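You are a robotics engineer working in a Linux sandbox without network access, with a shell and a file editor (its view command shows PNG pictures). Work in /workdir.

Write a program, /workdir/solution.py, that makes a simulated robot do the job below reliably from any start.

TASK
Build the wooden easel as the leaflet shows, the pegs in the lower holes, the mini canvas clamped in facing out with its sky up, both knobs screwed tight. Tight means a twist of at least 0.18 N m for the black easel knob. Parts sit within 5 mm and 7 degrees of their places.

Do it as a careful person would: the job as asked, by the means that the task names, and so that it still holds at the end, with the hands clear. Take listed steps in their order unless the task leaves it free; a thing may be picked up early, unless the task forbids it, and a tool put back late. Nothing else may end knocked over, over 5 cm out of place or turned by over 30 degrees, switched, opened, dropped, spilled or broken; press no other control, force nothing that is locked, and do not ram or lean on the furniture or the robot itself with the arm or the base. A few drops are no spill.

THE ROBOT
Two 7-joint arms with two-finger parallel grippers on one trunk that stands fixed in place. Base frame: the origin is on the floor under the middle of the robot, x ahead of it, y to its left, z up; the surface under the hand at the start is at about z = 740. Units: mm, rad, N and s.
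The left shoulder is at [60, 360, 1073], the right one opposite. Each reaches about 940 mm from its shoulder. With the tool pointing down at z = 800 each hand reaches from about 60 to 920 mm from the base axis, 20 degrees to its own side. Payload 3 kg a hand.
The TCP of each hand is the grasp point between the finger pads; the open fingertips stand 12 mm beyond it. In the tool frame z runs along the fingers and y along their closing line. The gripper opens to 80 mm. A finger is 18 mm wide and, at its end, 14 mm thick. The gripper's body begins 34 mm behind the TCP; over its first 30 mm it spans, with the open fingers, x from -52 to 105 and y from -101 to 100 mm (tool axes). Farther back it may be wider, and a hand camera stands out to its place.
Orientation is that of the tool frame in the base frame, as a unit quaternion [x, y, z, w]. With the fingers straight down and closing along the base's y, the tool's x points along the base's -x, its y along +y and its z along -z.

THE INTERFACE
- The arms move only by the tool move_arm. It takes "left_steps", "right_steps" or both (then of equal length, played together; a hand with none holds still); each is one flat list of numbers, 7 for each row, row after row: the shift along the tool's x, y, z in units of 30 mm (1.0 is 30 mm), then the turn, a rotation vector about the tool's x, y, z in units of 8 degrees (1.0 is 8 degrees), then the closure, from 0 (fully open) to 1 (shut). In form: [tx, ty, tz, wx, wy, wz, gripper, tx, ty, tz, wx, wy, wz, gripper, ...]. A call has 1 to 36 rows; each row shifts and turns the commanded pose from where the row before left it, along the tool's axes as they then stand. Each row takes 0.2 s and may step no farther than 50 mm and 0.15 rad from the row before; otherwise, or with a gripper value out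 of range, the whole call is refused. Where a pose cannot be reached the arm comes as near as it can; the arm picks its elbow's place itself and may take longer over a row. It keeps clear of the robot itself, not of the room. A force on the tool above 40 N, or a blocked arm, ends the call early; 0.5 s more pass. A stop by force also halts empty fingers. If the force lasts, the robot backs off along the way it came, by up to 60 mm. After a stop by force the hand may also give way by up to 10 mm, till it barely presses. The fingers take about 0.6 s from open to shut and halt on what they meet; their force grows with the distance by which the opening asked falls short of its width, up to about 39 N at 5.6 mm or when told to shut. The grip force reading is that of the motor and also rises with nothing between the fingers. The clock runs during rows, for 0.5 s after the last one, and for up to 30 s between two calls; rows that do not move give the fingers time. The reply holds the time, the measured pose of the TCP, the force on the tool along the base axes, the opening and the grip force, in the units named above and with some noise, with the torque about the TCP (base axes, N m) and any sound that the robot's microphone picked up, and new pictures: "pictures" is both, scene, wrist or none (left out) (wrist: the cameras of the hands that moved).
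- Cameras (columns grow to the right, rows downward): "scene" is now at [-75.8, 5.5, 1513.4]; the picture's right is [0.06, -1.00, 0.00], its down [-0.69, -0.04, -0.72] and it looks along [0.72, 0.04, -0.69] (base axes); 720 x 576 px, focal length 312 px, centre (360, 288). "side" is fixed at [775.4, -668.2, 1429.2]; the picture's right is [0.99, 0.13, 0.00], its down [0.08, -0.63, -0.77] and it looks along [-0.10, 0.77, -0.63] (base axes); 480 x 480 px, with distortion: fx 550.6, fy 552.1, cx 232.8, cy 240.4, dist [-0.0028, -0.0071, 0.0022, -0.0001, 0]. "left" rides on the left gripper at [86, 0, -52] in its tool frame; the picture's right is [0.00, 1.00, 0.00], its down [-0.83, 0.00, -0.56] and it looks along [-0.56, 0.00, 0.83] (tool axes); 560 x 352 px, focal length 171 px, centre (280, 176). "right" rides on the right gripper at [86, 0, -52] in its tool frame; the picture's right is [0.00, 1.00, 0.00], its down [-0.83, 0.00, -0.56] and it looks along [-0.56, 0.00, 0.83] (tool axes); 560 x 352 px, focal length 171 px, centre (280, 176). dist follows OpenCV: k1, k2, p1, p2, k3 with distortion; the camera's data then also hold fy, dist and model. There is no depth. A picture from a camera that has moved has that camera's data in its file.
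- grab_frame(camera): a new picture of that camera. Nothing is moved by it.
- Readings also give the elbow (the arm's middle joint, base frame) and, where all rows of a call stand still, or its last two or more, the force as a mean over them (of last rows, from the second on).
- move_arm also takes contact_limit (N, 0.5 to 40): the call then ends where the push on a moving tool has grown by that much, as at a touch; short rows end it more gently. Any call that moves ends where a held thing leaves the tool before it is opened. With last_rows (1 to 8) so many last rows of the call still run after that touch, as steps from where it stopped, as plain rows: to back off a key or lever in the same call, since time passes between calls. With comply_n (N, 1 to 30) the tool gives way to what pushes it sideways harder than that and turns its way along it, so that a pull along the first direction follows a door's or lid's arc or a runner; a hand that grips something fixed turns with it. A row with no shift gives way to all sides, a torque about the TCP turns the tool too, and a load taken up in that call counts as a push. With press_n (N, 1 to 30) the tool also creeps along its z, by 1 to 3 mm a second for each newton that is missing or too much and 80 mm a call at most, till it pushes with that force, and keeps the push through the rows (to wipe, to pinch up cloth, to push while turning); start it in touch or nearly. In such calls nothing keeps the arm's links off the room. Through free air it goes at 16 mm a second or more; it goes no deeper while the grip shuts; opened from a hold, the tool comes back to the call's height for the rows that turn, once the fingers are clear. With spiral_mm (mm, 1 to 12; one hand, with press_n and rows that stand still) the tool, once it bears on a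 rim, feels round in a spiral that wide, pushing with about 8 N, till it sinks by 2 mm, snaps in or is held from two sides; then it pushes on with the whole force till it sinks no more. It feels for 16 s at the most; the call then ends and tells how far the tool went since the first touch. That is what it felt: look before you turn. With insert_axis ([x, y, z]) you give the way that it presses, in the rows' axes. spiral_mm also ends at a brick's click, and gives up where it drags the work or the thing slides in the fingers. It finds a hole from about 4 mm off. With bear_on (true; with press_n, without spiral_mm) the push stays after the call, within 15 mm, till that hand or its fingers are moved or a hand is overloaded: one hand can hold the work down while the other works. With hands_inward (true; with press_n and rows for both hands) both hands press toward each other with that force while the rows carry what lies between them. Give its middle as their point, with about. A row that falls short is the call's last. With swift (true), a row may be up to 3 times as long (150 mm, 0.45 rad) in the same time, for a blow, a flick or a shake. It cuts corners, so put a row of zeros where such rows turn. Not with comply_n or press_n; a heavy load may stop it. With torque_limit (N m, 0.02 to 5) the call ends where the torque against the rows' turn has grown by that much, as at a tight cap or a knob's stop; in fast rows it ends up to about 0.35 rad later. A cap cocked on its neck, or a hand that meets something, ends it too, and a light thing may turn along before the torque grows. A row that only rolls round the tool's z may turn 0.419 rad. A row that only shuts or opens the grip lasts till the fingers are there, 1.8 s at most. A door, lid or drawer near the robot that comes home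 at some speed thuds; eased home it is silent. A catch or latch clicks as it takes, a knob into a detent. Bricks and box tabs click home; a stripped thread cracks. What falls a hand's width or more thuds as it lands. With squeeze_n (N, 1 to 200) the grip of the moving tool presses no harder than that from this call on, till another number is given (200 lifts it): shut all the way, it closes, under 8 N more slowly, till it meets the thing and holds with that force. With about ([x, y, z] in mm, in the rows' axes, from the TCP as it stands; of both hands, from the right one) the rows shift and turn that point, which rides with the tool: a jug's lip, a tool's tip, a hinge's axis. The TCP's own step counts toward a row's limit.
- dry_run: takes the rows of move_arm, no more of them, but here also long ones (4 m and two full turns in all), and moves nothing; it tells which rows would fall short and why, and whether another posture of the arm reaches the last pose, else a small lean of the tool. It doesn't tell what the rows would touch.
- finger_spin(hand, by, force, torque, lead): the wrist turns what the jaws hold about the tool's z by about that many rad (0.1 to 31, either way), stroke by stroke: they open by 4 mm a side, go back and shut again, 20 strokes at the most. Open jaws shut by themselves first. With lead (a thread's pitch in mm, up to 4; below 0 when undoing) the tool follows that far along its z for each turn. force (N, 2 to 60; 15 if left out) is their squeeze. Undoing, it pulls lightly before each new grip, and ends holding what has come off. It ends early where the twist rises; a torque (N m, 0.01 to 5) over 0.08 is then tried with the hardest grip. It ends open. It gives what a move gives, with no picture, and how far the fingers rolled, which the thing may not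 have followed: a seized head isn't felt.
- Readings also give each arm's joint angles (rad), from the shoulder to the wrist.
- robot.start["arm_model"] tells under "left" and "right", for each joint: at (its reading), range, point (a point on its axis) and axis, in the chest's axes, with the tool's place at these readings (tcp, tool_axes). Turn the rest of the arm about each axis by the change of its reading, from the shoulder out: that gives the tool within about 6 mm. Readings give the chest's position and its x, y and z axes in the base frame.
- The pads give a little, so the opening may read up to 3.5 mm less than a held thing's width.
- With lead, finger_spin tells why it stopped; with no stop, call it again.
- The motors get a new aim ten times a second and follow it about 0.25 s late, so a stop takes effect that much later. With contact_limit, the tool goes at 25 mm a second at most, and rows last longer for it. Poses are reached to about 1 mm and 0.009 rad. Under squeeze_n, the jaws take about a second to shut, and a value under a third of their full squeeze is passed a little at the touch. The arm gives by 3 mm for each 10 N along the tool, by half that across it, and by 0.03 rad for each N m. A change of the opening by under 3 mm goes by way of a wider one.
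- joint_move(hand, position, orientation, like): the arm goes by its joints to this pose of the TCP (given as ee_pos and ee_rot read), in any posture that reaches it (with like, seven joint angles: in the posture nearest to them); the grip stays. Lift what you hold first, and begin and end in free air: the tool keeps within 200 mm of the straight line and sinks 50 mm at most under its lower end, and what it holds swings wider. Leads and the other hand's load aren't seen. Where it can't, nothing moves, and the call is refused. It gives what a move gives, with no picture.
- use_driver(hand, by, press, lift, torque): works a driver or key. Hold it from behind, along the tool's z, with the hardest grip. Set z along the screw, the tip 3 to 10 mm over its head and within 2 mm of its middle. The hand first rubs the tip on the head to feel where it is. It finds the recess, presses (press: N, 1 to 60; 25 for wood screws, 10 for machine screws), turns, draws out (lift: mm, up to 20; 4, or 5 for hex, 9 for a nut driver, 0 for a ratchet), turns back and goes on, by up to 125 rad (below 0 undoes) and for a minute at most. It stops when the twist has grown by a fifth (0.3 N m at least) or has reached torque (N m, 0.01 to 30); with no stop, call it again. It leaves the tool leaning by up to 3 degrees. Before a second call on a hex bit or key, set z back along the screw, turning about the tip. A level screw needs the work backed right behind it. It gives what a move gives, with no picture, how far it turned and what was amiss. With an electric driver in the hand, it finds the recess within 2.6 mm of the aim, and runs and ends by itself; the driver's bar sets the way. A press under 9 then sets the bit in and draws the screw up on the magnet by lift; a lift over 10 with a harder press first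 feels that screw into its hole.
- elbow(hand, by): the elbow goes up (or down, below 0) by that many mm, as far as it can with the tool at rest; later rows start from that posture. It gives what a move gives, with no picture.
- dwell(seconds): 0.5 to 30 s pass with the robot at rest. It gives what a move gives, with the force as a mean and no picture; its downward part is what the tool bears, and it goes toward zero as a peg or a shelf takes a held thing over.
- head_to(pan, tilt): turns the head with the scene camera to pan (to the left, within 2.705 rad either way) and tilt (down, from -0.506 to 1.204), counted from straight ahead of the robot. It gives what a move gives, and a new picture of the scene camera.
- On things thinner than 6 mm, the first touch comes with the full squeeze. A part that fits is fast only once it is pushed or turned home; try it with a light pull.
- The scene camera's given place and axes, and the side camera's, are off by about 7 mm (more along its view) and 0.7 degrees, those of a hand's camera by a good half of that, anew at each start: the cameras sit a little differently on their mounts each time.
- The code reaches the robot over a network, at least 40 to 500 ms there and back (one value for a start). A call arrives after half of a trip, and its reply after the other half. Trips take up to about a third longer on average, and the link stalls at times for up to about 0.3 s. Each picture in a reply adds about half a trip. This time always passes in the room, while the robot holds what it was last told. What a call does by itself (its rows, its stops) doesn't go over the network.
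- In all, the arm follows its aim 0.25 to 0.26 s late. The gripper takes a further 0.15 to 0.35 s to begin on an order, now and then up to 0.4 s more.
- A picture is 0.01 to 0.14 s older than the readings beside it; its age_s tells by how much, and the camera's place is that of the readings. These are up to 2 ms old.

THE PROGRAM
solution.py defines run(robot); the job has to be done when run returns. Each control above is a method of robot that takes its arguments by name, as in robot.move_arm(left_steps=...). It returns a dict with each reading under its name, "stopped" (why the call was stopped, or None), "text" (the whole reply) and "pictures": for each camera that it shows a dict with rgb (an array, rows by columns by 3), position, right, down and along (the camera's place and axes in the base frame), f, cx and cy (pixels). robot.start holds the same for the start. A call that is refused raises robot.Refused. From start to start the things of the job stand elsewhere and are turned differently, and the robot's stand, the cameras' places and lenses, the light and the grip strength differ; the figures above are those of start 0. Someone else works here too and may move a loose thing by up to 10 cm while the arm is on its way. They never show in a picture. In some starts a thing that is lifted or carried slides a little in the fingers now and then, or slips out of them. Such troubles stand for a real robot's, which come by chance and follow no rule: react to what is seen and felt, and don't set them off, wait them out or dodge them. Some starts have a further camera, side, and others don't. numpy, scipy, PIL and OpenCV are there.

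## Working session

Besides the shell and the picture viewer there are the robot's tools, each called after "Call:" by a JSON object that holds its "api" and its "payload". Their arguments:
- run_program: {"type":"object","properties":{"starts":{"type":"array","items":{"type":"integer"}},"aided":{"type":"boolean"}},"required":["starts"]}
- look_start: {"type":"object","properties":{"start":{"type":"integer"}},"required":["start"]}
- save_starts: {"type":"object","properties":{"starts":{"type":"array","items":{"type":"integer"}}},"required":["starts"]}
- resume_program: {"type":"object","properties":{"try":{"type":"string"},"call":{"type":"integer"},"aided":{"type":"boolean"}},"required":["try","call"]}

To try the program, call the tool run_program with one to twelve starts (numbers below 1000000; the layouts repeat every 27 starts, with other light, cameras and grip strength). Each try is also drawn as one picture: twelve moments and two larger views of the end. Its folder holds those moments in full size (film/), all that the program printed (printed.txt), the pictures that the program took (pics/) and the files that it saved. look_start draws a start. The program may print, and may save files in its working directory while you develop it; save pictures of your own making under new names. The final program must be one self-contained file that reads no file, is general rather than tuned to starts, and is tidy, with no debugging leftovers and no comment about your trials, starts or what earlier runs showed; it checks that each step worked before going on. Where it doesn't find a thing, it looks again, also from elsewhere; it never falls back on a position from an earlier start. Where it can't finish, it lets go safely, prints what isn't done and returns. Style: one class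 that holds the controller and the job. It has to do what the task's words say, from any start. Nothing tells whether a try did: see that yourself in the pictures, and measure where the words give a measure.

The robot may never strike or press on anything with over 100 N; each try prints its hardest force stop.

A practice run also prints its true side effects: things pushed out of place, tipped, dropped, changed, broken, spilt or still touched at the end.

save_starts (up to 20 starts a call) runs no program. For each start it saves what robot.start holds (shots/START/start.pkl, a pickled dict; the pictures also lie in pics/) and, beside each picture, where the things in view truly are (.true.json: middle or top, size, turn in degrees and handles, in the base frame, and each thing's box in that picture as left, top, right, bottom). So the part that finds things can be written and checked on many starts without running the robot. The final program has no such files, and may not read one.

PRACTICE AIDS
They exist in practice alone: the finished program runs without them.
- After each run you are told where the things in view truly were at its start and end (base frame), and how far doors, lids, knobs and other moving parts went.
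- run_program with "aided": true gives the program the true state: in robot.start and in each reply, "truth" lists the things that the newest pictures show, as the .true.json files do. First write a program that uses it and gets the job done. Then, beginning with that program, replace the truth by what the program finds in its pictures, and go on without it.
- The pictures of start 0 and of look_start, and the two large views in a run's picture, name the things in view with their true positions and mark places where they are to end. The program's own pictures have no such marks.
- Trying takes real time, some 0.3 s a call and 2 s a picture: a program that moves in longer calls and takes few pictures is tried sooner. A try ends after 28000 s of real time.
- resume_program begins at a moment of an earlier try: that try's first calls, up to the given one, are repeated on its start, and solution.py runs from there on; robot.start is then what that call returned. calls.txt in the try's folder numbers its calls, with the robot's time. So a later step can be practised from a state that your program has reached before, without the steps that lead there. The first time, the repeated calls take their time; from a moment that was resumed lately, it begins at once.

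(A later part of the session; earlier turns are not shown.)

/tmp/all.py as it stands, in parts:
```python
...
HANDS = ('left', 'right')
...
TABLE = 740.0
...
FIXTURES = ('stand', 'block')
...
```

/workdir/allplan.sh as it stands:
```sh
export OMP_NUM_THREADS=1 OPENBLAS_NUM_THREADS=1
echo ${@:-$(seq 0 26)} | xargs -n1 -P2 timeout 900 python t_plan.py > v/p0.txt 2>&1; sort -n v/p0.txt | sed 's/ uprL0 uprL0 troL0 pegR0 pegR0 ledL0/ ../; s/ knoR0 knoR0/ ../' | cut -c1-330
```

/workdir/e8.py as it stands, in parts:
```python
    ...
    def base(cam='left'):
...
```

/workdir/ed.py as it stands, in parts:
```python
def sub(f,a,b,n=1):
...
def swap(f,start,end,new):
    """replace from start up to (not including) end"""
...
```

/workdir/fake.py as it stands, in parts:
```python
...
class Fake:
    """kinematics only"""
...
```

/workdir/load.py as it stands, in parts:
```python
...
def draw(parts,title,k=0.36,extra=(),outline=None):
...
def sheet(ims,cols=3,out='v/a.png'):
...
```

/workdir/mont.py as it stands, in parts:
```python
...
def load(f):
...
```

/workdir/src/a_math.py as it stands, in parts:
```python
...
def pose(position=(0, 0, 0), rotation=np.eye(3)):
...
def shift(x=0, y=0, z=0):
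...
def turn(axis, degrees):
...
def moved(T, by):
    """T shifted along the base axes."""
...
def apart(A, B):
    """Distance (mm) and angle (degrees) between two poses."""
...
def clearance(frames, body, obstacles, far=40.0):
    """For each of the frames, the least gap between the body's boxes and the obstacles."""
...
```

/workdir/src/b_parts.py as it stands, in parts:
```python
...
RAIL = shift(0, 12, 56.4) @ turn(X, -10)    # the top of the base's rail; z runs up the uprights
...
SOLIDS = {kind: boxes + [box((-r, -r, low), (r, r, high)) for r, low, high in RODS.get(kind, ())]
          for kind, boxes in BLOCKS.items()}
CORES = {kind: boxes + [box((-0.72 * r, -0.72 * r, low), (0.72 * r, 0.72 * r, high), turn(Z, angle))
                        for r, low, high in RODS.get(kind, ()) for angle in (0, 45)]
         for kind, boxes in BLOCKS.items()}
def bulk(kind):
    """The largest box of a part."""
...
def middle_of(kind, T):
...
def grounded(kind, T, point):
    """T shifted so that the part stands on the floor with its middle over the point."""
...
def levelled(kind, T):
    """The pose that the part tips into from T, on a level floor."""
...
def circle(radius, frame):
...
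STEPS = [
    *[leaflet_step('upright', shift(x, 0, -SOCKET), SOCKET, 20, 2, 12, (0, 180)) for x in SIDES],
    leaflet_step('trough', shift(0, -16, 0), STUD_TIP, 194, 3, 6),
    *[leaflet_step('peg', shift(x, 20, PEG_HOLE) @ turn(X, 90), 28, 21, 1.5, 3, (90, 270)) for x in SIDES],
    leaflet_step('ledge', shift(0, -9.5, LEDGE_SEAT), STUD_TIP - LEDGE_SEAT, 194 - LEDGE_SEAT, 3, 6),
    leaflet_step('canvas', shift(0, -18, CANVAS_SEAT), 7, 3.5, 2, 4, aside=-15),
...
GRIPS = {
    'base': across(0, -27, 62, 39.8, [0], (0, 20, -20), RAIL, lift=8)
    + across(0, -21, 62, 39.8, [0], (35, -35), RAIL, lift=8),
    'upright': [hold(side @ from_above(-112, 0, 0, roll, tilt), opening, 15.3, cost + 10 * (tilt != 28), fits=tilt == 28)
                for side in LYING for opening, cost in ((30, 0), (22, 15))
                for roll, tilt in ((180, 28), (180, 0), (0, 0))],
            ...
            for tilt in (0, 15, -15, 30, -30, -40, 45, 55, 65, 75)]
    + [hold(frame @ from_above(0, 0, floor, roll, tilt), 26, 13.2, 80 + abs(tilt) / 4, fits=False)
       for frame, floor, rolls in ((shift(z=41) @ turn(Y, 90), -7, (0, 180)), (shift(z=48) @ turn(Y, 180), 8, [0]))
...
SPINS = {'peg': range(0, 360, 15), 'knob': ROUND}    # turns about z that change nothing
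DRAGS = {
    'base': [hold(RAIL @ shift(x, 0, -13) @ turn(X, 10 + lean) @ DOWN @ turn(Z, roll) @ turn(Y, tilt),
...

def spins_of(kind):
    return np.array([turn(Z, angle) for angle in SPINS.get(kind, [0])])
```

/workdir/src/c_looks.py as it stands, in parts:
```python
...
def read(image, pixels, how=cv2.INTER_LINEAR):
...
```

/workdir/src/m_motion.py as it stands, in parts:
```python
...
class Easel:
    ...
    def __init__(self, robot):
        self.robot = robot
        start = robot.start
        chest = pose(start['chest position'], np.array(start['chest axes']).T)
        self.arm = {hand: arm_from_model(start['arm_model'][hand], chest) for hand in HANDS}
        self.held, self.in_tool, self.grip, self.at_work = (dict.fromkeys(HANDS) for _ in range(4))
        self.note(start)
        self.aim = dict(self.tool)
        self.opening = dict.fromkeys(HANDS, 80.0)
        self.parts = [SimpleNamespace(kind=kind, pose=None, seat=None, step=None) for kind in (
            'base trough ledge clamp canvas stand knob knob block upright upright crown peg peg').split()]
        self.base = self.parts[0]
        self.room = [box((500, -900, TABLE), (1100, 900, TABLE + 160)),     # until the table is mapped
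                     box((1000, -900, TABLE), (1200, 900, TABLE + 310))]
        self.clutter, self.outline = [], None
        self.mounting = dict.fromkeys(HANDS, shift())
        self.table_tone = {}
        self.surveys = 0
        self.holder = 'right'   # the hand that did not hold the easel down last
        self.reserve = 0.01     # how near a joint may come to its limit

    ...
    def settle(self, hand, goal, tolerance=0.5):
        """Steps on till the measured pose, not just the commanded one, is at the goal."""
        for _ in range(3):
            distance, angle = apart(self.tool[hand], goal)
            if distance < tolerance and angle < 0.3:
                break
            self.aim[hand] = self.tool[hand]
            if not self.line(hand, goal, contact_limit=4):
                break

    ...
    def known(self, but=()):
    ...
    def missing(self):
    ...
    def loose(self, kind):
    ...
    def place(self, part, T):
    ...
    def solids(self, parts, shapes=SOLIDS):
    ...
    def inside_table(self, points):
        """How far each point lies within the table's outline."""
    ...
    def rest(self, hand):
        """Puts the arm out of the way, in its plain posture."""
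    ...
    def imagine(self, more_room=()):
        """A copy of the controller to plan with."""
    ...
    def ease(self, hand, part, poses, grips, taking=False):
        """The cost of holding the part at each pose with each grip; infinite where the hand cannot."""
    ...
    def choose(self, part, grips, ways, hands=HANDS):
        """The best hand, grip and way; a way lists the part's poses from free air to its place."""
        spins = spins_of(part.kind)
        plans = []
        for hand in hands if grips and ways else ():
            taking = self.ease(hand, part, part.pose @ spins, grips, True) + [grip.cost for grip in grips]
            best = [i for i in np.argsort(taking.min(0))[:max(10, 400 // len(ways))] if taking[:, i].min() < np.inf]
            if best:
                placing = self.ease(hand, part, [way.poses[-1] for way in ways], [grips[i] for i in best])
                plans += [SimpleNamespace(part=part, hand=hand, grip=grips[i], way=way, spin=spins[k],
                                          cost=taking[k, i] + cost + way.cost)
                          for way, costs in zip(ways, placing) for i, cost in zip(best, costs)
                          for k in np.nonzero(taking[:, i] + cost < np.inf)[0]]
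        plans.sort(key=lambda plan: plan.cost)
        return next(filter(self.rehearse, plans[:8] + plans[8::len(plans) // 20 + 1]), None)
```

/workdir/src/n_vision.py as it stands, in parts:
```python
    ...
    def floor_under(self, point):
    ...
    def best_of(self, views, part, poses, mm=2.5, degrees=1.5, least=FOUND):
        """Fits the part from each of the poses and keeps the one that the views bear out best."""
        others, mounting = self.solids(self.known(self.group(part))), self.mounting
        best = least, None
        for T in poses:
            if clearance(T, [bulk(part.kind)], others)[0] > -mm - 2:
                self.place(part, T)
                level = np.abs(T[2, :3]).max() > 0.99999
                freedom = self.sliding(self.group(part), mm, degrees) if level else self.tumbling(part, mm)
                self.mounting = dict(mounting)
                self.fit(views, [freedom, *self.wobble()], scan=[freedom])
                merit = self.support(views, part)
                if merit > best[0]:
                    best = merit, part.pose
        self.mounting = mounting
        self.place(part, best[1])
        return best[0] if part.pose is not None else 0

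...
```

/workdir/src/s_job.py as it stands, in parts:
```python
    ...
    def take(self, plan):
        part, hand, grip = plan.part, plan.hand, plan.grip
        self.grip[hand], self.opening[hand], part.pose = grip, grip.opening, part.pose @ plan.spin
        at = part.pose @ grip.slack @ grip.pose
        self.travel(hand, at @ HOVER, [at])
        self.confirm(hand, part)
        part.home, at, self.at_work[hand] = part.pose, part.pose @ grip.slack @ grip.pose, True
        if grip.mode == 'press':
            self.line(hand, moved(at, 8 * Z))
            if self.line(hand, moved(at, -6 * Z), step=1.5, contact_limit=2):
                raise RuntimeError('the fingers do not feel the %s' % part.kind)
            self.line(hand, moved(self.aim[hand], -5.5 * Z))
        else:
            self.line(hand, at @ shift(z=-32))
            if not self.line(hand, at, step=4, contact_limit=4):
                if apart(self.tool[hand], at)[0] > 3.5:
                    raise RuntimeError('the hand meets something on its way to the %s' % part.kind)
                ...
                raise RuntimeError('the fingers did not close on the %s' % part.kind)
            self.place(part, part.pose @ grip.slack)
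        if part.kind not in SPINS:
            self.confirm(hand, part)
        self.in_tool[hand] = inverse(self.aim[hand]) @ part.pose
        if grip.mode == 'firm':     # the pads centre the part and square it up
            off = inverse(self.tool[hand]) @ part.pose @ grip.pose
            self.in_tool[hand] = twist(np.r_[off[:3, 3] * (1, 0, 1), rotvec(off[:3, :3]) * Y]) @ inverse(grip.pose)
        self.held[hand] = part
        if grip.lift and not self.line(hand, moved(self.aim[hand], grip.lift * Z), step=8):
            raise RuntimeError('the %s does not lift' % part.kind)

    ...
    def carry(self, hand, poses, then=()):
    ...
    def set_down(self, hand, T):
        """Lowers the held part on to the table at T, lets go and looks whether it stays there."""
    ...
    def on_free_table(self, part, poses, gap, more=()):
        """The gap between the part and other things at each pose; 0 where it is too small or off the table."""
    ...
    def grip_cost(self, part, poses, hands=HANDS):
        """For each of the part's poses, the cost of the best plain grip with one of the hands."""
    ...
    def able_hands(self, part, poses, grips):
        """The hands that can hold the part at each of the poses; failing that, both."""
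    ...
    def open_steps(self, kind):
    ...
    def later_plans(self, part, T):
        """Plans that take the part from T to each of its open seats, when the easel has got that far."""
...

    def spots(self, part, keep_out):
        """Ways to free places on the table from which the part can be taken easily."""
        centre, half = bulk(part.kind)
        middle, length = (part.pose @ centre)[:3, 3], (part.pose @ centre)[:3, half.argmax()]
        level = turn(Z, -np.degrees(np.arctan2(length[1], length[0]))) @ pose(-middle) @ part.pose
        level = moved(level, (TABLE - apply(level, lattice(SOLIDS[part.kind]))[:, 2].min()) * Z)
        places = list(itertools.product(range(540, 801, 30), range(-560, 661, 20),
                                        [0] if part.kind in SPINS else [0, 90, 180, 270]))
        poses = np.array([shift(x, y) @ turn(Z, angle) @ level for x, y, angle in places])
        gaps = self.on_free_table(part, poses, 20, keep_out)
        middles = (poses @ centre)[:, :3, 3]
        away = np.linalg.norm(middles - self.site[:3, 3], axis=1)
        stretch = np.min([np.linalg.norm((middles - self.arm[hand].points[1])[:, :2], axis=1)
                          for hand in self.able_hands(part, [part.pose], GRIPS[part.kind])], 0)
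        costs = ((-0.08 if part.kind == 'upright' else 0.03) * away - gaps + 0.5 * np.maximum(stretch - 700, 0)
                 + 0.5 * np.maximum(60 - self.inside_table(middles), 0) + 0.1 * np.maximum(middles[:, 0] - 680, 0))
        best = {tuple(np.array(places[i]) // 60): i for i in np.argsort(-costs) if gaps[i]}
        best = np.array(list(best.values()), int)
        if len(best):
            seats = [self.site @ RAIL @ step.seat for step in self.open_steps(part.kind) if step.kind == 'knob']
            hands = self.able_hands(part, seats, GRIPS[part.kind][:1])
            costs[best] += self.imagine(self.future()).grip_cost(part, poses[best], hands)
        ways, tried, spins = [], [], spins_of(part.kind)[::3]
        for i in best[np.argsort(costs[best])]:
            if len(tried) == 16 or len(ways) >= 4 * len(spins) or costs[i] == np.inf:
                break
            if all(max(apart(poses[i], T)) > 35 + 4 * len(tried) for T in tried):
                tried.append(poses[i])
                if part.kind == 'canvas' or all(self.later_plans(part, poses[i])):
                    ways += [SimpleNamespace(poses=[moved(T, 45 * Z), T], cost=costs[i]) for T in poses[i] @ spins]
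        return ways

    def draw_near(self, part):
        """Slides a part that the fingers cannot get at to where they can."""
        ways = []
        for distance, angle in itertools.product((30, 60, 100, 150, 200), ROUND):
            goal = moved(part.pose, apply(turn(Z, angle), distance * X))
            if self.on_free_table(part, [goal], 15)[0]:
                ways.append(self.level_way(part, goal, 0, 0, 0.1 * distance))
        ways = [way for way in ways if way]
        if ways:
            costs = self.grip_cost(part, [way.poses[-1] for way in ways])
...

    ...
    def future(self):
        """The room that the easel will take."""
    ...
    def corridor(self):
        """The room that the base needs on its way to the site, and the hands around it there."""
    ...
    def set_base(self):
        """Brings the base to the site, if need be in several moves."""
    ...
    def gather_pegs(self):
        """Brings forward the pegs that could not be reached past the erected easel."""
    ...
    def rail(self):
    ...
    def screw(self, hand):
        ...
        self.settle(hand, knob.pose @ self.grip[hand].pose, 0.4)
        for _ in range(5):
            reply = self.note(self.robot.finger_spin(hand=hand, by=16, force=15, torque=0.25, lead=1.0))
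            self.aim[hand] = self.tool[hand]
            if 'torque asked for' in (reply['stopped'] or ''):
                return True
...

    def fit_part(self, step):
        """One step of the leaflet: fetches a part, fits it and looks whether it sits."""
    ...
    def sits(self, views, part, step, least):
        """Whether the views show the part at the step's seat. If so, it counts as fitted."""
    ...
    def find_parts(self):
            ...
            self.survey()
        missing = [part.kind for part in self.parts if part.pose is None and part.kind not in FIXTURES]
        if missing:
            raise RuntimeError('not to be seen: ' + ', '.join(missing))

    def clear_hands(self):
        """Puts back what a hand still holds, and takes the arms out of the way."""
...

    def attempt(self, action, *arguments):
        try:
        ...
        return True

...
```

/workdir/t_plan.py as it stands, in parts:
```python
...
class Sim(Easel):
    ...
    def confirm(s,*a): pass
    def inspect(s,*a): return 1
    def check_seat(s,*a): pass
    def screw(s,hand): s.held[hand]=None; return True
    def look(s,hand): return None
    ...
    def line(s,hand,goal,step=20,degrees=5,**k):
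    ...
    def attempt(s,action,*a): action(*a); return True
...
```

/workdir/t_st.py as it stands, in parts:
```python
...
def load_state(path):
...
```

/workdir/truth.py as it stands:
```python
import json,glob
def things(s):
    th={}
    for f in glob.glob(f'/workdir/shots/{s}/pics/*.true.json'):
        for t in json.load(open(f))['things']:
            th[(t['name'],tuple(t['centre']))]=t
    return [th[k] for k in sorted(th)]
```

```bash
cd /workdir; rm -rf src_old10; cp -r src src_old10; cat ed.py; cat t_fall.py t_x.py | cut -c1-220; cat > e_c10a.py <<'EOF'
from ed import *
swap('s_','    def spots(self, part, keep_out):','    def draw_near(self, part):','''    def spots(self, part, keep_out):
        """Ways to free places on the table from which the part can be taken easily."""
        kind = part.kind
        flat = shift() if kind in SPINS else levelled(kind, part.pose)
        length = (flat @ bulk(kind)[0])[:3, bulk(kind)[1].argmax()]
        flat = grounded(kind, turn(Z, -np.degrees(np.arctan2(length[1], length[0]))) @ flat, TABLE * Z)
        places = list(itertools.product(range(540, 801, 30), range(-560, 661, 20),
                                        [0] if kind in SPINS else [0, 90, 180, 270]))
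        poses = np.array([shift(x, y) @ turn(Z, angle) @ flat for x, y, angle in places])
        gaps, middles = self.on_free_table(part, poses, 20, keep_out), middle_of(kind, poses)
        away = np.linalg.norm(middles - self.site[:3, 3], axis=1)
        stretch = np.min([np.linalg.norm((middles - self.arm[hand].points[1])[:, :2], axis=1)
                          for hand in self.able_hands(part, [part.pose], GRIPS[kind])], 0)
        costs = ((-0.08 if kind == 'upright' else 0.03) * away - gaps + 0.5 * np.maximum(stretch - 700, 0)
                 + 0.5 * np.maximum(80 - self.inside_table(middles), 0) + 0.1 * np.maximum(middles[:, 0] - 680, 0))
        best = {tuple(np.array(places[i]) // 60): i for i in np.argsort(-costs) if gaps[i]}
        best = np.array(list(best.values()), int)
        if len(best):
            seats = [self.site @ RAIL @ step.seat for step in self.open_steps(kind) if kind == 'knob']
            hands = self.able_hands(part, seats, GRIPS[kind][:1])
            costs[best] += self.imagine(self.future()).grip_cost(part, poses[best], hands)
        good, tried = [], []
        for i in best[np.argsort(costs[best])]:
            if len(tried) == 16 or len(good) == 4 or costs[i] == np.inf:
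                break
            if all(max(apart(poses[i], T)) > 35 + 4 * len(tried) for T in tried):
                tried.append(poses[i])
                if kind == 'canvas' or all(self.later_plans(part, poses[i])):
                    good.append(i)
        return [SimpleNamespace(poses=[moved(T, 45 * Z), T], cost=costs[i] + cost)
                for i in good for T, cost in layings(kind, part.pose, poses[i])]

''')
sub('b_','''def spins_of(kind):''','''def layings(kind, now, T):
    """Poses, with their costs, in which to put a part down at T. A small part that has fallen over
    may have to be turned up in stages; from a slight lean it tips the rest of the way by itself."""
    if kind not in SPINS:
        return [(T, 0)]
    tilts = [tilt for tilt in TILTS[kind] if abs(tilt) < np.degrees(np.arccos(now[2, 2] * 0.999)) + 20]
    poses = [(turn(Z, angle) @ turn(Y, tilt), tilt) for tilt in tilts for angle in range(0, 360, 45)]
    return [(grounded(kind, each, T[:3, 3]), 1.5 * abs(tilt) + 40 * each[0, 2]) for each, tilt in poses]


def spins_of(kind):''')
sub('b_','''DRAGS = {''','''TILTS = {'peg': (0, -90, 105, -105, 180), 'knob': (0, 15, -15, 75, -75, 105, -105, 180)}
DRAGS = {''')
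sub('b_',"26, 13.2, 80 + abs(tilt) / 4, fits=False)","26, 13.2, 80 + abs(tilt) / 4, fits=floor < 0)")
sub('s_','''        self.place(part, T)
        self.confirm(hand, part, 0 if self.grip[hand].lift else 12)
''','''        self.place(part, levelled(part.kind, T))
        self.confirm(hand, part, apart(T, part.pose)[1] // 3 if self.grip[hand].lift else 12)
''')
sub('s_','''        for _ in range(3):
            parts = self.loose(step.kind)''','''        for _ in range(5):
            parts = self.loose(step.kind)''')
sub('s_','''        missing = [part.kind for part in self.parts if part.pose is None and part.kind not in FIXTURES]
        if missing:
            raise RuntimeError('not to be seen: ' + ', '.join(missing))
''','''        if self.missing():
            raise RuntimeError('not to be seen: ' + ', '.join(part.kind for part in self.missing()))
''')
sub('s_','''        if grip.mode == 'press':
            self.line(hand, moved(at, 8 * Z))''','''        self.failed.append((hand, id(grip)))    # until it has worked
        if grip.mode == 'press':
            self.line(hand, moved(at, 8 * Z))''')
sub('s_','''        self.held[hand] = part
        if grip.lift and''','''        self.held[hand] = part
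        self.failed.pop()
        if grip.lift and''')
sub('m_','''            taking = self.ease(hand, part, part.pose @ spins, grips, True) + [grip.cost for grip in grips]
''','''            taking = self.ease(hand, part, part.pose @ spins, grips, True)
            taking += [grip.cost + 20 * self.failed.count((hand, id(grip))) for grip in grips]
''')
sub('m_','''        self.surveys = 0
''','''        self.surveys = 0
        self.failed = []        # the grips that did not work in this step
''')
swap('s_','    def clear_hands(self):','    def attempt(self','''    def clear_hands(self, anywhere):
        """Puts back what a hand still holds, or down where it is, and takes the arms out of the way."""
        for hand in sorted(HANDS, key=lambda hand: self.tool[hand][0, 3], reverse=True):
            self.aim[hand] = self.tool[hand]
            part = self.held[hand]
            if part and anywhere:
                self.line(hand, moved(self.aim[hand], -self.tool[hand][2, 3] * Z + TABLE * Z), step=5, contact_limit=3)
            elif part and self.grip[hand].lift:
                self.carry(hand, [moved(part.home, 45 * Z)], [part.home])
                self.set_down(hand, part.home)
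            if self.at_work[hand]:
                (self.let_go if self.grip[hand] else self.withdraw)(hand)
            self.rest(hand)

''')
sub('s_','''            for _ in range(5):
                if self.attempt(*task):
                    break
                any(self.attempt(self.clear_hands) for _ in range(3))''','''            self.failed = []
            for _ in range(6):
                if self.attempt(*task):
                    break
                any(self.attempt(self.clear_hands, anywhere) for anywhere in (False, False, True, True))''')
sub('t_plan.py','    def check_seat(s,*a): pass\n','    def sits(s,views,part,step,least): part.seat,part.step=step.seat,step; s.place(s.base,s.base.pose); return True\n')
EOF
python e_c10a.py; cat load.py | head -20; cat t_drops.py | cut -c1-200
```

```text
def sub(f,a,b,n=1):
    f='/workdir/'+(f if '/' in f or f.endswith('.py') else 'src/'+[x for x in __import__('os').listdir('/workdir/src') if x.startswith(f)][0]); s=open(f).read()
    assert s.count(a)==n,(f,a,s.count(a)); open(f,'w').write(s.replace(a,b))
def swap(f,start,end,new):
    """replace from start up to (not including) end"""
    f='/workdir/'+(f if '/' in f or f.endswith('.py') else 'src/'+[x for x in __import__('os').listdir('/workdir/src') if x.startswith(f)][0]); s=open(f).read()
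    assert s.count(start)==1,(f,start,s.count(start)); i=s.index(start); j=s.index(end,i+1) if end else len(s); open(f,'w').write(s[:i]+new+s[j:])
__name__='x'
exec(open('t_drops.py').read())
def cases(rs):
  for r in rs:
    d='runs/038_start%d'%r
    for a,b in sets(d):
        s,views,truth=load_set(d,a,b); s.clutter=s.room; yield r,a,s,views,truth
def describe(s,p,T,truth):
    c=apply(T,[lattice(SOLIDS[p.kind]).min(0),lattice(SOLIDS[p.kind]).max(0)]).mean(0); ts=[t for t in truth if KIND.get(t['name'])==p.kind]
    if not ts: return '?'
    t=min(ts,key=lambda t:np.linalg.norm(c-t['centre'])); return '%s e%s t%.0f/%d'%(c.astype(int).tolist(),(c-t['centre']).round().astype(int).tolist(),np.degrees(np.arccos(np.clip(T[2,2],-1,1))),t['tilt'])
exec(open('t_fall.py').read())
def examine(self,part,T):
    part.pose,middle=None,middle_of(part.kind,T); floor=self.floor_under(middle)
    lies = [shift(), turn(Y, 180)] + [turn(Z, angle) @ turn(Y, 90) for angle in ROUND]
    return self.best_of(views, part, [grounded(part.kind, lie, floor) for lie in lies], 3.5, 8, .25)
Easel.examine=examine
for r,a,s,views,truth in cases(map(int,sys.argv[1:])):
    if a!=sets('runs/038_start%d'%r)[-1][0]: continue
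    for p in s.parts:
        p.step=min((q for q in STEPS if q.kind==p.kind),key=lambda q:apart(q.seat,p.step.seat)[0]) if p.seat is not None else None
    for p in s.missing():
        if p.kind not in SPINS and s.search(views,p)<0.75: p.pose=None
    for p in sorted(s.missing(),key=lambda p:-bulk(p.kind)[1].prod()):
        t=time.time(); s.recover(views,p); print(r,a,p.kind,'%.1fs'%(time.time()-t),'NONE' if p.pose is None else describe(s,p,p.pose,truth)+' m%.2f'%s.support(views,p),flush=True)
import sys,glob,time
exec(''.join(open(f).read() for f in sorted(glob.glob('/workdir/src/*.py'))+['/workdir/dev.py','/workdir/fake.py']))
def survey_set(d):
    st=pickle.load(open(d+'/start.pkl','rb')); s=Easel(SimpleNamespace(start=st)); views=[]; truth={}
    for h in HANDS:
        o=OTHER[h]; s.tool[o]=shift(430,430*OUTWARD[o],1070)@DOWN; s.joints[o]=solve(s.arm[o],s.tool[o],[0,0,0,2.2,0,1,0])[0][0]
        for i in range(6):
            v=pickle.load(open(f'{d}/{h}{i}.pkl','rb')); s.tool[h]=v['tool']; views.append(s.view_of(h,v))
            truth.update({(t['name'],tuple(t['centre'])):t for t in v['truth']})
    return s,views,world(truth.values())
def overlay(s,view,parts=None,k=1):
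    im=cv2.resize(view.image[...,::-1].astype(np.uint8),None,fx=k,fy=k,interpolation=cv2.INTER_CUBIC)
    for t in s.traces([view],parts or s.known()):
        for u in s.project(view,apply(t.part.pose,t.points)): cv2.circle(im,tuple(np.round((u+.5)*k-.5).astype(int).tolist()),0,(0,255,0),-1)
    return im
COL=dict(base=(90,170,220),upright=(60,120,200),trough=(160,140,20),ledge=(40,140,230),clamp=(30,50,110),crown=(80,150,150),peg=(0,0,255),knob=(0,0,0),canvas=(200,60,200),block=(140,200,220),stand=(120,200,120))
def draw(parts,title,k=0.36,extra=(),outline=None):
    im=np.full((int(680*k),int(1600*k),3),255,np.uint8)
    px=lambda p:np.c_[(900-p[:,1])*k,(1120-p[:,0])*k].astype(np.int32)
    def bx(M,h,c,fill=False):
exec(open('load.py').read())
def sets(d): return [tuple(map(int,l.split()[1:])) for l in open(d+'/log.txt') if l.startswith('SET')]
def load_set(d,a,b):
    h,p,st=pickle.load(open('%s/view%03d.pkl'%(d,b),'rb')); s=Easel.__new__(Easel); s.__dict__=st; s.base=s.parts[0]
    views,truth=replay(s,d,range(a,b+1)); return s,views,truth
if __name__=='__main__':
  for r in (137,138,139,140,141,145):
    d='runs/038_start%d'%r; print('==',r,sets(d))
    D=[l.split() for l in open(d+'/log.txt') if l.startswith('DROP')]
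    a,b=sets(d)[-1]; T={}
    for n in range(a,b+1): T.update({(t['name'],tuple(t['centre'])):t for t in pickle.load(open('%s/view%03d.pkl'%(d,n),'rb'))[2]['truth']})
    for l in D:
        p=np.array(l[4].split('|')[0].split(','),float); c=sorted([t for t in T.values() if KIND.get(t['name'])==l[1]],key=lambda t:np.linalg.norm(p[:2]-t['centre'][:2]))
        print('  ',l[1],l[2]+'/'+l[3],p.round(),'->',*['%s t%s'%(np.array(t['centre'],int).tolist(),t['tilt']) for t in c])
```

```bash
cd /workdir; cat > t_fallen.py <<'EOF'
__name__='x'
exec(open('t_plan.py').read())
import os,io,contextlib
def snapshot(L):
    f='v/snap%d.pkl'%L
    if os.path.exists(f): return pickle.load(open(f,'rb'))
    s=Sim(L); snaps={}
    s.find_parts(); s.set_base(); s.gather_pegs()
    for st in STEPS:
        snaps[st.number]=pickle.dumps({k:v for k,v in s.__dict__.items() if k!='robot'}|{'R':s.robot.__dict__}); s.fit_part(st)
    pickle.dump(snaps,open(f,'wb')); return snaps
def restore(L,raw):
    d=pickle.loads(raw); s=Sim.__new__(Sim); R=d.pop('R'); s.__dict__=d; s.robot=Fake.__new__(Fake); s.robot.__dict__=R; s.log=[]; s.failed=[]
    for p in s.parts:
        if p.seat is not None: p.step=STEPS[p.step.number]
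    return s
def fallen(s,part,step,rng,tilt):
    seat=(s.rail()@step.seat)[:3,3]; home=middle_of(part.kind,part.pose); part.pose=None
    for _ in range(999):
        xy=home+rng.uniform()*(seat-home)+rng.normal(0,35,3); xy[2]=TABLE+30
        floor=s.floor_under(xy)
        if floor[2]>TABLE+20 or s.inside_table(xy)<15: continue
        floor[2]=TABLE+16*(floor[2]>TABLE+8)
        T=grounded(part.kind,turn(Z,rng.uniform(0,360))@turn(*tilt),floor)
        if clearance(moved(T,0.5*Z),CORES[part.kind],s.room+s.solids(s.known()))[0]>0: part.pose=T; return
CASES=dict(peg=(3,(Y,90)),peg2=(4,(Y,90)),pegup=(4,(Y,180)),knob=(9,(Y,0)),knobside=(9,(Y,90)),knobover=(10,(Y,180)),upright=(1,(Y,90)),trough=(2,(Y,0)),ledge=(5,(Y,0)),clamp=(7,(Y,0)),crown=(8,(Y,0)),crownside=(8,(X,90)),crownover=(8,(X,180)),canvas=(6,(X,90)),canvasback=(6,(X,-90)))
if sys.argv[0].endswith('t_fallen.py'):
  L=int(sys.argv[1]); snaps=snapshot(L)
  for name in sys.argv[3:]:
    for i in range(int(sys.argv[2])):
        k,tilt=CASES[name]; s=restore(L,snaps[k]); step=STEPS[k]; rng=np.random.default_rng([L,i,k]); ps=s.loose(step.kind)
        part=ps[0]
        for p in ps[1:]: p.pose=None
        fallen(s,part,step,rng,tilt); T=part.pose; t=time.time(); out='ok'
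        try: s.fit_part(step)
        except RuntimeError as e: out='FAIL %s'%e; pickle.dump({k:v for k,v in s.__dict__.items() if k!='robot'},open('v/ff_%d_%s%d.pkl'%(L,name,i),'wb'))
        m=middle_of(step.kind,T)-s.base.pose[:3,3]; ax=T[:3,2] if abs(T[2,2])<.5 else T[:3,0]
        print(L,name,i,m.round().astype(int).tolist(),'%.0f'%np.degrees(np.arctan2(ax[1],ax[0])),out,'%.0fs'%(time.time()-t),' '.join(s.log),flush=True)
EOF
export OMP_NUM_THREADS=1 OPENBLAS_NUM_THREADS=1; rm -f v/snap*.pkl
(timeout 560 python t_fallen.py 0 8 peg knobside knobover > v/f0.txt 2>&1 &) ; timeout 560 python t_fallen.py 5 8 peg2 knob knobside > v/f1.txt 2>&1; sleep 5; cat v/f0.txt v/f1.txt | cut -c1-200
```

```text
0 peg 0 [1, -160, 7] 156 FAIL no hand gets at the peg 10s 
0 peg 1 [-54, -5, 23] 18 FAIL no hand gets at the peg 11s 
0 peg 2 [-63, -367, 7] 102 FAIL the peg cannot be brought to its place 37s pegR80>690,-180,0 pegR80>690,-180,0 pegR80>690,-180,0 pegR80>690,-180,0 pegR80>690,-180,0
0 peg 3 [-4, -365, 7] -172 FAIL no hand gets at the peg 10s 
0 peg 4 [-41, -86, 23] 59 FAIL no hand gets at the peg 11s 
0 peg 5 [-49, -363, 7] -78 ok 31s pegR80>540,-300,0 pegL87>600,520,135 pegL0
0 peg 6 [79, -154, 7] 42 FAIL no hand gets at the peg 16s 
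0 peg 7 [23, -130, 7] 7 FAIL no hand gets at the peg 13s 
0 knobside 0 [51, -163, 13] -107 ok 6s knoR58>540,-240,180 knoR0
0 knobside 1 [57, -97, 29] -83 FAIL no hand gets at the knob 4s 
0 knobside 2 [30, -216, 13] -14 FAIL no hand gets at the knob 5s 
0 knobside 3 [15, -168, 13] -129 FAIL no hand gets at the knob 5s 
0 knobside 4 [43, -79, 29] 171 FAIL no hand gets at the knob 5s 
0 knobside 5 [66, -174, 13] -79 ok 16s knoR55>540,-240,0 knoR0
0 knobside 6 [68, -217, 13] 98 ok 8s knoR58>540,-240,0 knoR0
0 knobside 7 [49, -170, 13] -110 ok 6s knoR58>540,-240,180 knoR0
0 knobover 0 [55, -199, 8] -45 FAIL the knob cannot be brought to its place 36s knoR70>540,-240,180 knoL62>600,300,180 knoL58>660,220,-135 knoL62>600,300,180 knoL58>660,220,-135
0 knobover 1 [69, 25, 24] 91 FAIL no hand gets at the knob 2s 
0 knobover 2 [88, -330, 8] 23 FAIL no hand gets at the knob 2s 
0 knobover 3 [113, 22, 8] -43 FAIL no hand gets at the knob 2s 
0 knobover 4 [41, -169, 8] -100 FAIL the knob cannot be brought to its place 20s knoR70>540,-240,180 knoL70>660,220,0 knoL70>600,300,0 knoL58>660,220,-135 knoL62>600,300,180
5 peg2 0 [84, 217, 23] -71 ok 20s pegL84>600,440,0 pegL84>600,440,135 pegL0
5 peg2 1 [90, 220, 23] 45 ok 12s pegL84>600,440,135 pegL0
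5 peg2 2 [28, 250, 7] 31 FAIL no hand gets at the peg 6s 
5 peg2 3 [-12, 456, 7] -80 ok 22s pegL80>600,440,0 pegL84>600,440,135 pegL0
5 peg2 4 [-16, 182, 7] 8 FAIL no hand gets at the peg 7s 
5 peg2 5 [57, 174, 7] 34 FAIL no hand gets at the peg 6s 
5 peg2 6 [9, 289, 7] -36 ok 15s pegL84>600,440,135 pegL0
5 peg2 7 [56, 164, 7] -56 FAIL no hand gets at the peg 9s 
5 knob 0 [-18, -319, 12] -83 ok 2s knoR0
5 knob 1 [-35, -260, 12] 57 ok 2s knoR0
5 knob 2 [71, -207, 12] 105 FAIL no hand gets at the knob 7s 
5 knob 3 [43, -111, 28] -176 ok 9s knoR55>570,-220,-135 knoR0
5 knob 4 [-35, -237, 12] 170 ok 3s knoR0
5 knob 5 [9, -152, 12] 60 ok 8s knoR43>720,-340,0 knoR0
5 knob 6 [69, -194, 12] 26 FAIL no hand gets at the knob 5s 
5 knob 7 [91, -170, 12] 43 ok 18s knoR47>720,-340,0 knoR0
5 knobside 0 [-18, -319, 13] -83 FAIL no hand gets at the knob 7s 
5 knobside 1 [-35, -260, 13] 57 ok 22s knoR62>720,-340,0 knoR55>570,-220,-135 knoR0
5 knobside 2 [75, -158, 13] 180 FAIL no hand gets at the knob 6s 
5 knobside 3 [43, -111, 29] -176 FAIL no hand gets at the knob 7s 
5 knobside 4 [-35, -237, 13] 170 ok 14s knoL51>570,-220,0 knoR0
5 knobside 5 [9, -152, 13] 60 ok 25s knoR66>720,-340,135 knoR62>720,-340,180 knoR55>570,-220,-135 knoR0
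5 knobside 6 [138, -191, 13] 104 ok 23s knoR66>720,-340,-45 knoR62>720,-340,0 knoR55>570,-220,-135 knoR0
5 knobside 7 [91, -170, 13] 43 FAIL no hand gets at the knob 4s 
```

```bash
cd /workdir; for d in runs/0[23][0-9]_start*; do [ -f $d/log.txt ] || continue; n=$(grep -c '^TAKE' $d/log.txt); s=$(grep 'TROUBLE.*slipped' $d/log.txt | sed 's/TROUBLE c[0-9]* the //; s/ slipped out of the fingers @/:/; s/>line>drive//; s/>travel>go>drive//; s/fit_part>//; s/set_base>//' | tr '\n' ' '); echo "$(basename $d) $n $s"; done | awk '$2>5' | cut -c1-220
```

```text
028_start64 8 
030_start81 13 
030_start83 10 peg: clear_site><genexpr>>put_aside>relocate>set_down>push>push>drive peg: carry>travel>drive>drive 
030_start84 8 
030_start85 15 
030_start86 12 
030_start87 13 
030_start89 22 upright: clear_site><genexpr>>put_aside>relocate>take>take>drive upright: carry>travel>drive>drive peg: take>take>drive ledge: carry>travel>drive>drive 
030_start91 7 
031_start111 18 crown: carry>travel>drive>drive 
031_start112 17 
031_start113 19 
031_start114 16 
031_start118 16 
031_start119 17 upright: clear_site><genexpr>>put_aside>relocate>take>take>drive 
038_start135 17 
038_start136 20 
038_start137 16 trough: drop>take>take>drive crown: drop>take>take>drive 
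038_start138 16 
038_start139 14 trough: drop>take>take>drive 
038_start140 15 
038_start141 16 
038_start142 20 
038_start145 15 upright: clear_site><genexpr>>put_aside>relocate>carry>travel>go>go>drive>drive 
038_start152 15 
038_start157 19 
039_start162 17 
039_start163 7 
039_start164 16 
039_start165 17 
039_start166 13 upright: clear_site><genexpr>>put_aside>relocate>carry>travel>go>go>drive>drive peg: carry>travel>go>go>drive>drive 
039_start167 23 upright: clear_site><genexpr>>put_aside>relocate>take>take>drive crown: carry>travel>go>go>drive>drive 
039_start168 18 
039_start169 18 
```

```bash
cd /workdir; cat t_f.py t_st.py | cut -c1-260; sed -n 20,40p load.py | cut -c1-220; grep -n "PALM\|def finger_boxes" -A6 src/a_math.py | head -50
```

```text
exec(open('t_st.py').read())
ss=[load_state('v/fail%s.pkl'%L) for L in sys.argv[1:]]
sheet([draw(s.parts,L,0.5,s.room,s.outline) for s,L in zip(ss,sys.argv[1:])],2)
for s,L in zip(ss,sys.argv[1:]):
    i=[s.is_done(st) or any(p.seat is not None and p.kind==st.kind and apart(p.seat,st.seat)[0]<5 for p in s.parts) for st in STEPS].index(False); print('==',L,i)
    if i: why_step(s,i)
exec(open('load.py').read())
def load_state(path):
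    s=Easel.__new__(Easel); s.__dict__=pickle.load(open(glob.glob(path)[0],'rb')); s.base=s.parts[0]; return s
def why(s,h,p,g,poses,spin=0):
    t=s.imagine(); t.opening[h]=t.width[h]=g.opening; at=p.pose@turn(Z,spin)@g.pose
    ok=t.glide(h,[at@HOVER,at,moved(at,g.lift*Z)],p); print('take',ok,t.joints[h],s.ease(h,p,[p.pose@turn(Z,spin),poses[-1]],[g]).ravel())
    if not ok: return
    t.held[h],t.in_tool[h],t.width[h]=p,inverse(g.pose),g.width; T=[P@g.pose for P in poses]; Q,r=t.postures(h,T[:1]); print(' ends',Q[0][r[0]>0].round(1).tolist()[:4],r.max())
    paths=list(t.candidates(h,T[0])); poses,track,poss=t.follow(h,paths,t.joints[h]); 
    _,on,go=t.follow(h,[through(T,30,7)]*len(paths),track[:,-1]); print(' ',poss*1+go*poss)
    print(' ',[(int(k),int(clearance(poses[k],t.body(h),t.obstacles(h)).min()),int(clearance(poses[k],t.body(h),TABLETOP).min()),int(t.link_gaps(h,np.r_[track[k],on[k]],t.obstacles(h)).min())) for k in np.nonzero(poss&go)[0][:9]])
def why_step(s,i):
    step=STEPS[i]; seat=s.rail()@step.seat; grips=[g for g in GRIPS[step.kind] if g.fits]
    for p in s.loose(step.kind):
        print(p.kind,p.pose[:3,3])
        for h in HANDS:
            a=s.ease(h,p,p.pose@[turn(Z,a) for a in SPINS.get(p.kind,[0])],grips); b=s.ease(h,p,[seat@turn(Z,a) for a in step.turns],grips)
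            print(h,'take',a.min(0),'place',b.min(0))
            for k in np.argsort(a.min(0)+b.min(0))[:2]:
                if np.isfinite(a.min(0)+b.min(0))[k]:
                    an=step.turns[b[:,k].argmin()]; why(s,h,p,grips[k],[seat@shift(0,step.aside,step.top+16)@turn(Z,an),seat@turn(Z,an)],list(SPINS.get(p.kind,[0]))[a[:,k].argmin()])
def show(*ss): sheet([draw(s.parts,'',0.6,s.room,s.outline) for s in ss],1)
    def bx(M,h,c,fill=False):
        pts=cv2.convexHull(px(lattice([(M,h)])))
        cv2.fillConvexPoly(im,pts,c) if fill else cv2.polylines(im,[pts],True,c,1)
    for M,h in sorted(extra,key=lambda b:b[1][2]): bx(M,h,(int(max(0,235-1.5*h[2])),)*3,True)
    if outline is not None: cv2.polylines(im,[px(outline)],True,(255,0,0))
    for p in parts:
        if p.pose is not None:
            for M,h in placed(p.pose,SOLIDS[p.kind]): bx(M,h,COL[p.kind])
    cv2.putText(im,title,(4,14),0,0.5,(0,0,255)); cv2.rectangle(im,(0,0),im.shape[1::-1],(0,0,0)); return im
def sheet(ims,cols=3,out='v/a.png'):
    ims=list(ims)
    while len(ims)%cols: ims.append(ims[0]*0)
    cv2.imwrite(out,np.vstack([np.hstack(ims[i:i+cols]) for i in range(0,len(ims),cols)]))
def run_dir(r): return sorted(glob.glob('/workdir/runs/*_start%s'%r))[-1] if '_' not in str(r) else '/workdir/runs/'+r
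def fresh(L=0): return Easel(SimpleNamespace(start=pickle.load(open('/workdir/shots/%d/start.pkl'%L,'rb'))))
def replay(s,d,ns):
    views=[]; truth={}
    for n in ns:
        h,p,st=pickle.load(open('%s/view%03d.pkl'%(d,n),'rb')); p=dict(p); p['rgb']=cv2.imdecode(p['rgb'],-1)
        for k in('arm','tool','joints','width','aim'): setattr(s,k,st[k])
        views.append(s.view_of(h,p)); truth.update({(t['name'],tuple(t['centre'])):t for t in st['truth']})
232:def finger_boxes(opening):
233-    boxes = []
234-    for side in (1, -1):
235-        pad = opening / 2
236-        boxes.append(box((-9, side * pad, -6), (9, side * (pad + 14), 12)))
237-        boxes.append(box((-10, side * (pad + 1), -16), (10, side * (pad + 20), -6)))
238-        boxes.append(box((-10.5, side * (pad + 1), -34), (10.5, side * (pad + 26), -16)))
--
242:PALM = [box((-22, -102, -70), (22, 102, -34)), box((-32, -102, -112), (32, 102, -70)),
243-        box((76, -14, -88), (114, 14, -50)), box((25, -6, -100), (80, 6, -72)),
244-        box((-53, -14, -86), (-22, 14, -46)), box((-30, -90, -135), (30, 90, -105))]
```

```bash
cd /workdir; cat > t_ff.py <<'EOF'
exec(open('t_st.py').read())
ims=[]
for n in sys.argv[1:]:
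    s=load_state('v/ff_%s.pkl'%n); s.failed=[]; kind=[k for k in SOLIDS if n.split('_')[1].startswith(k)][0]; p=s.loose(kind)[0]
    ims.append(draw(s.parts,n,0.36,s.room,s.outline)); c=middle_of(kind,p.pose); cv2.circle(ims[-1],(int((900-c[1])*.36),int((1120-c[0])*.36)),14,(0,160,0))
    print(n,c,[(h,int(np.isfinite(s.ease(h,p,p.pose@spins_of(kind),GRIPS[kind],True)).sum())) for h in HANDS],len(s.spots(p,s.corridor())))
sheet(ims,3)
EOF
export OMP_NUM_THREADS=1 OPENBLAS_NUM_THREADS=1; python t_ff.py 0_peg0 0_peg1 0_peg3 0_peg4 0_knobside2 0_knobover2 5_knob2 5_knob6 5_peg24
```

```text
0_peg0 [ 610.9 -140.1  747. ] [('left', 0), ('right', 0)] 128
0_peg1 [556.   15.3 763. ] [('left', 0), ('right', 0)] 128
0_peg3 [ 605.9 -345.4  747. ] [('left', 0), ('right', 0)] 128
0_peg4 [568.7 -66.1 763. ] [('left', 0), ('right', 0)] 128
0_knobside2 [ 640.5 -195.7  753.4] [('left', 0), ('right', 0)] 224
0_knobover2 [ 698.2 -309.9  748.1] [('left', 0), ('right', 0)] 256
5_knob2 [ 680.9 -216.7  751.9] [('left', 0), ('right', 0)] 96
5_knob6 [ 678.6 -204.2  751.9] [('left', 0), ('right', 0)] 96
5_peg24 [594.4 171.7 747. ] [('left', 0), ('right', 0)] 128
```

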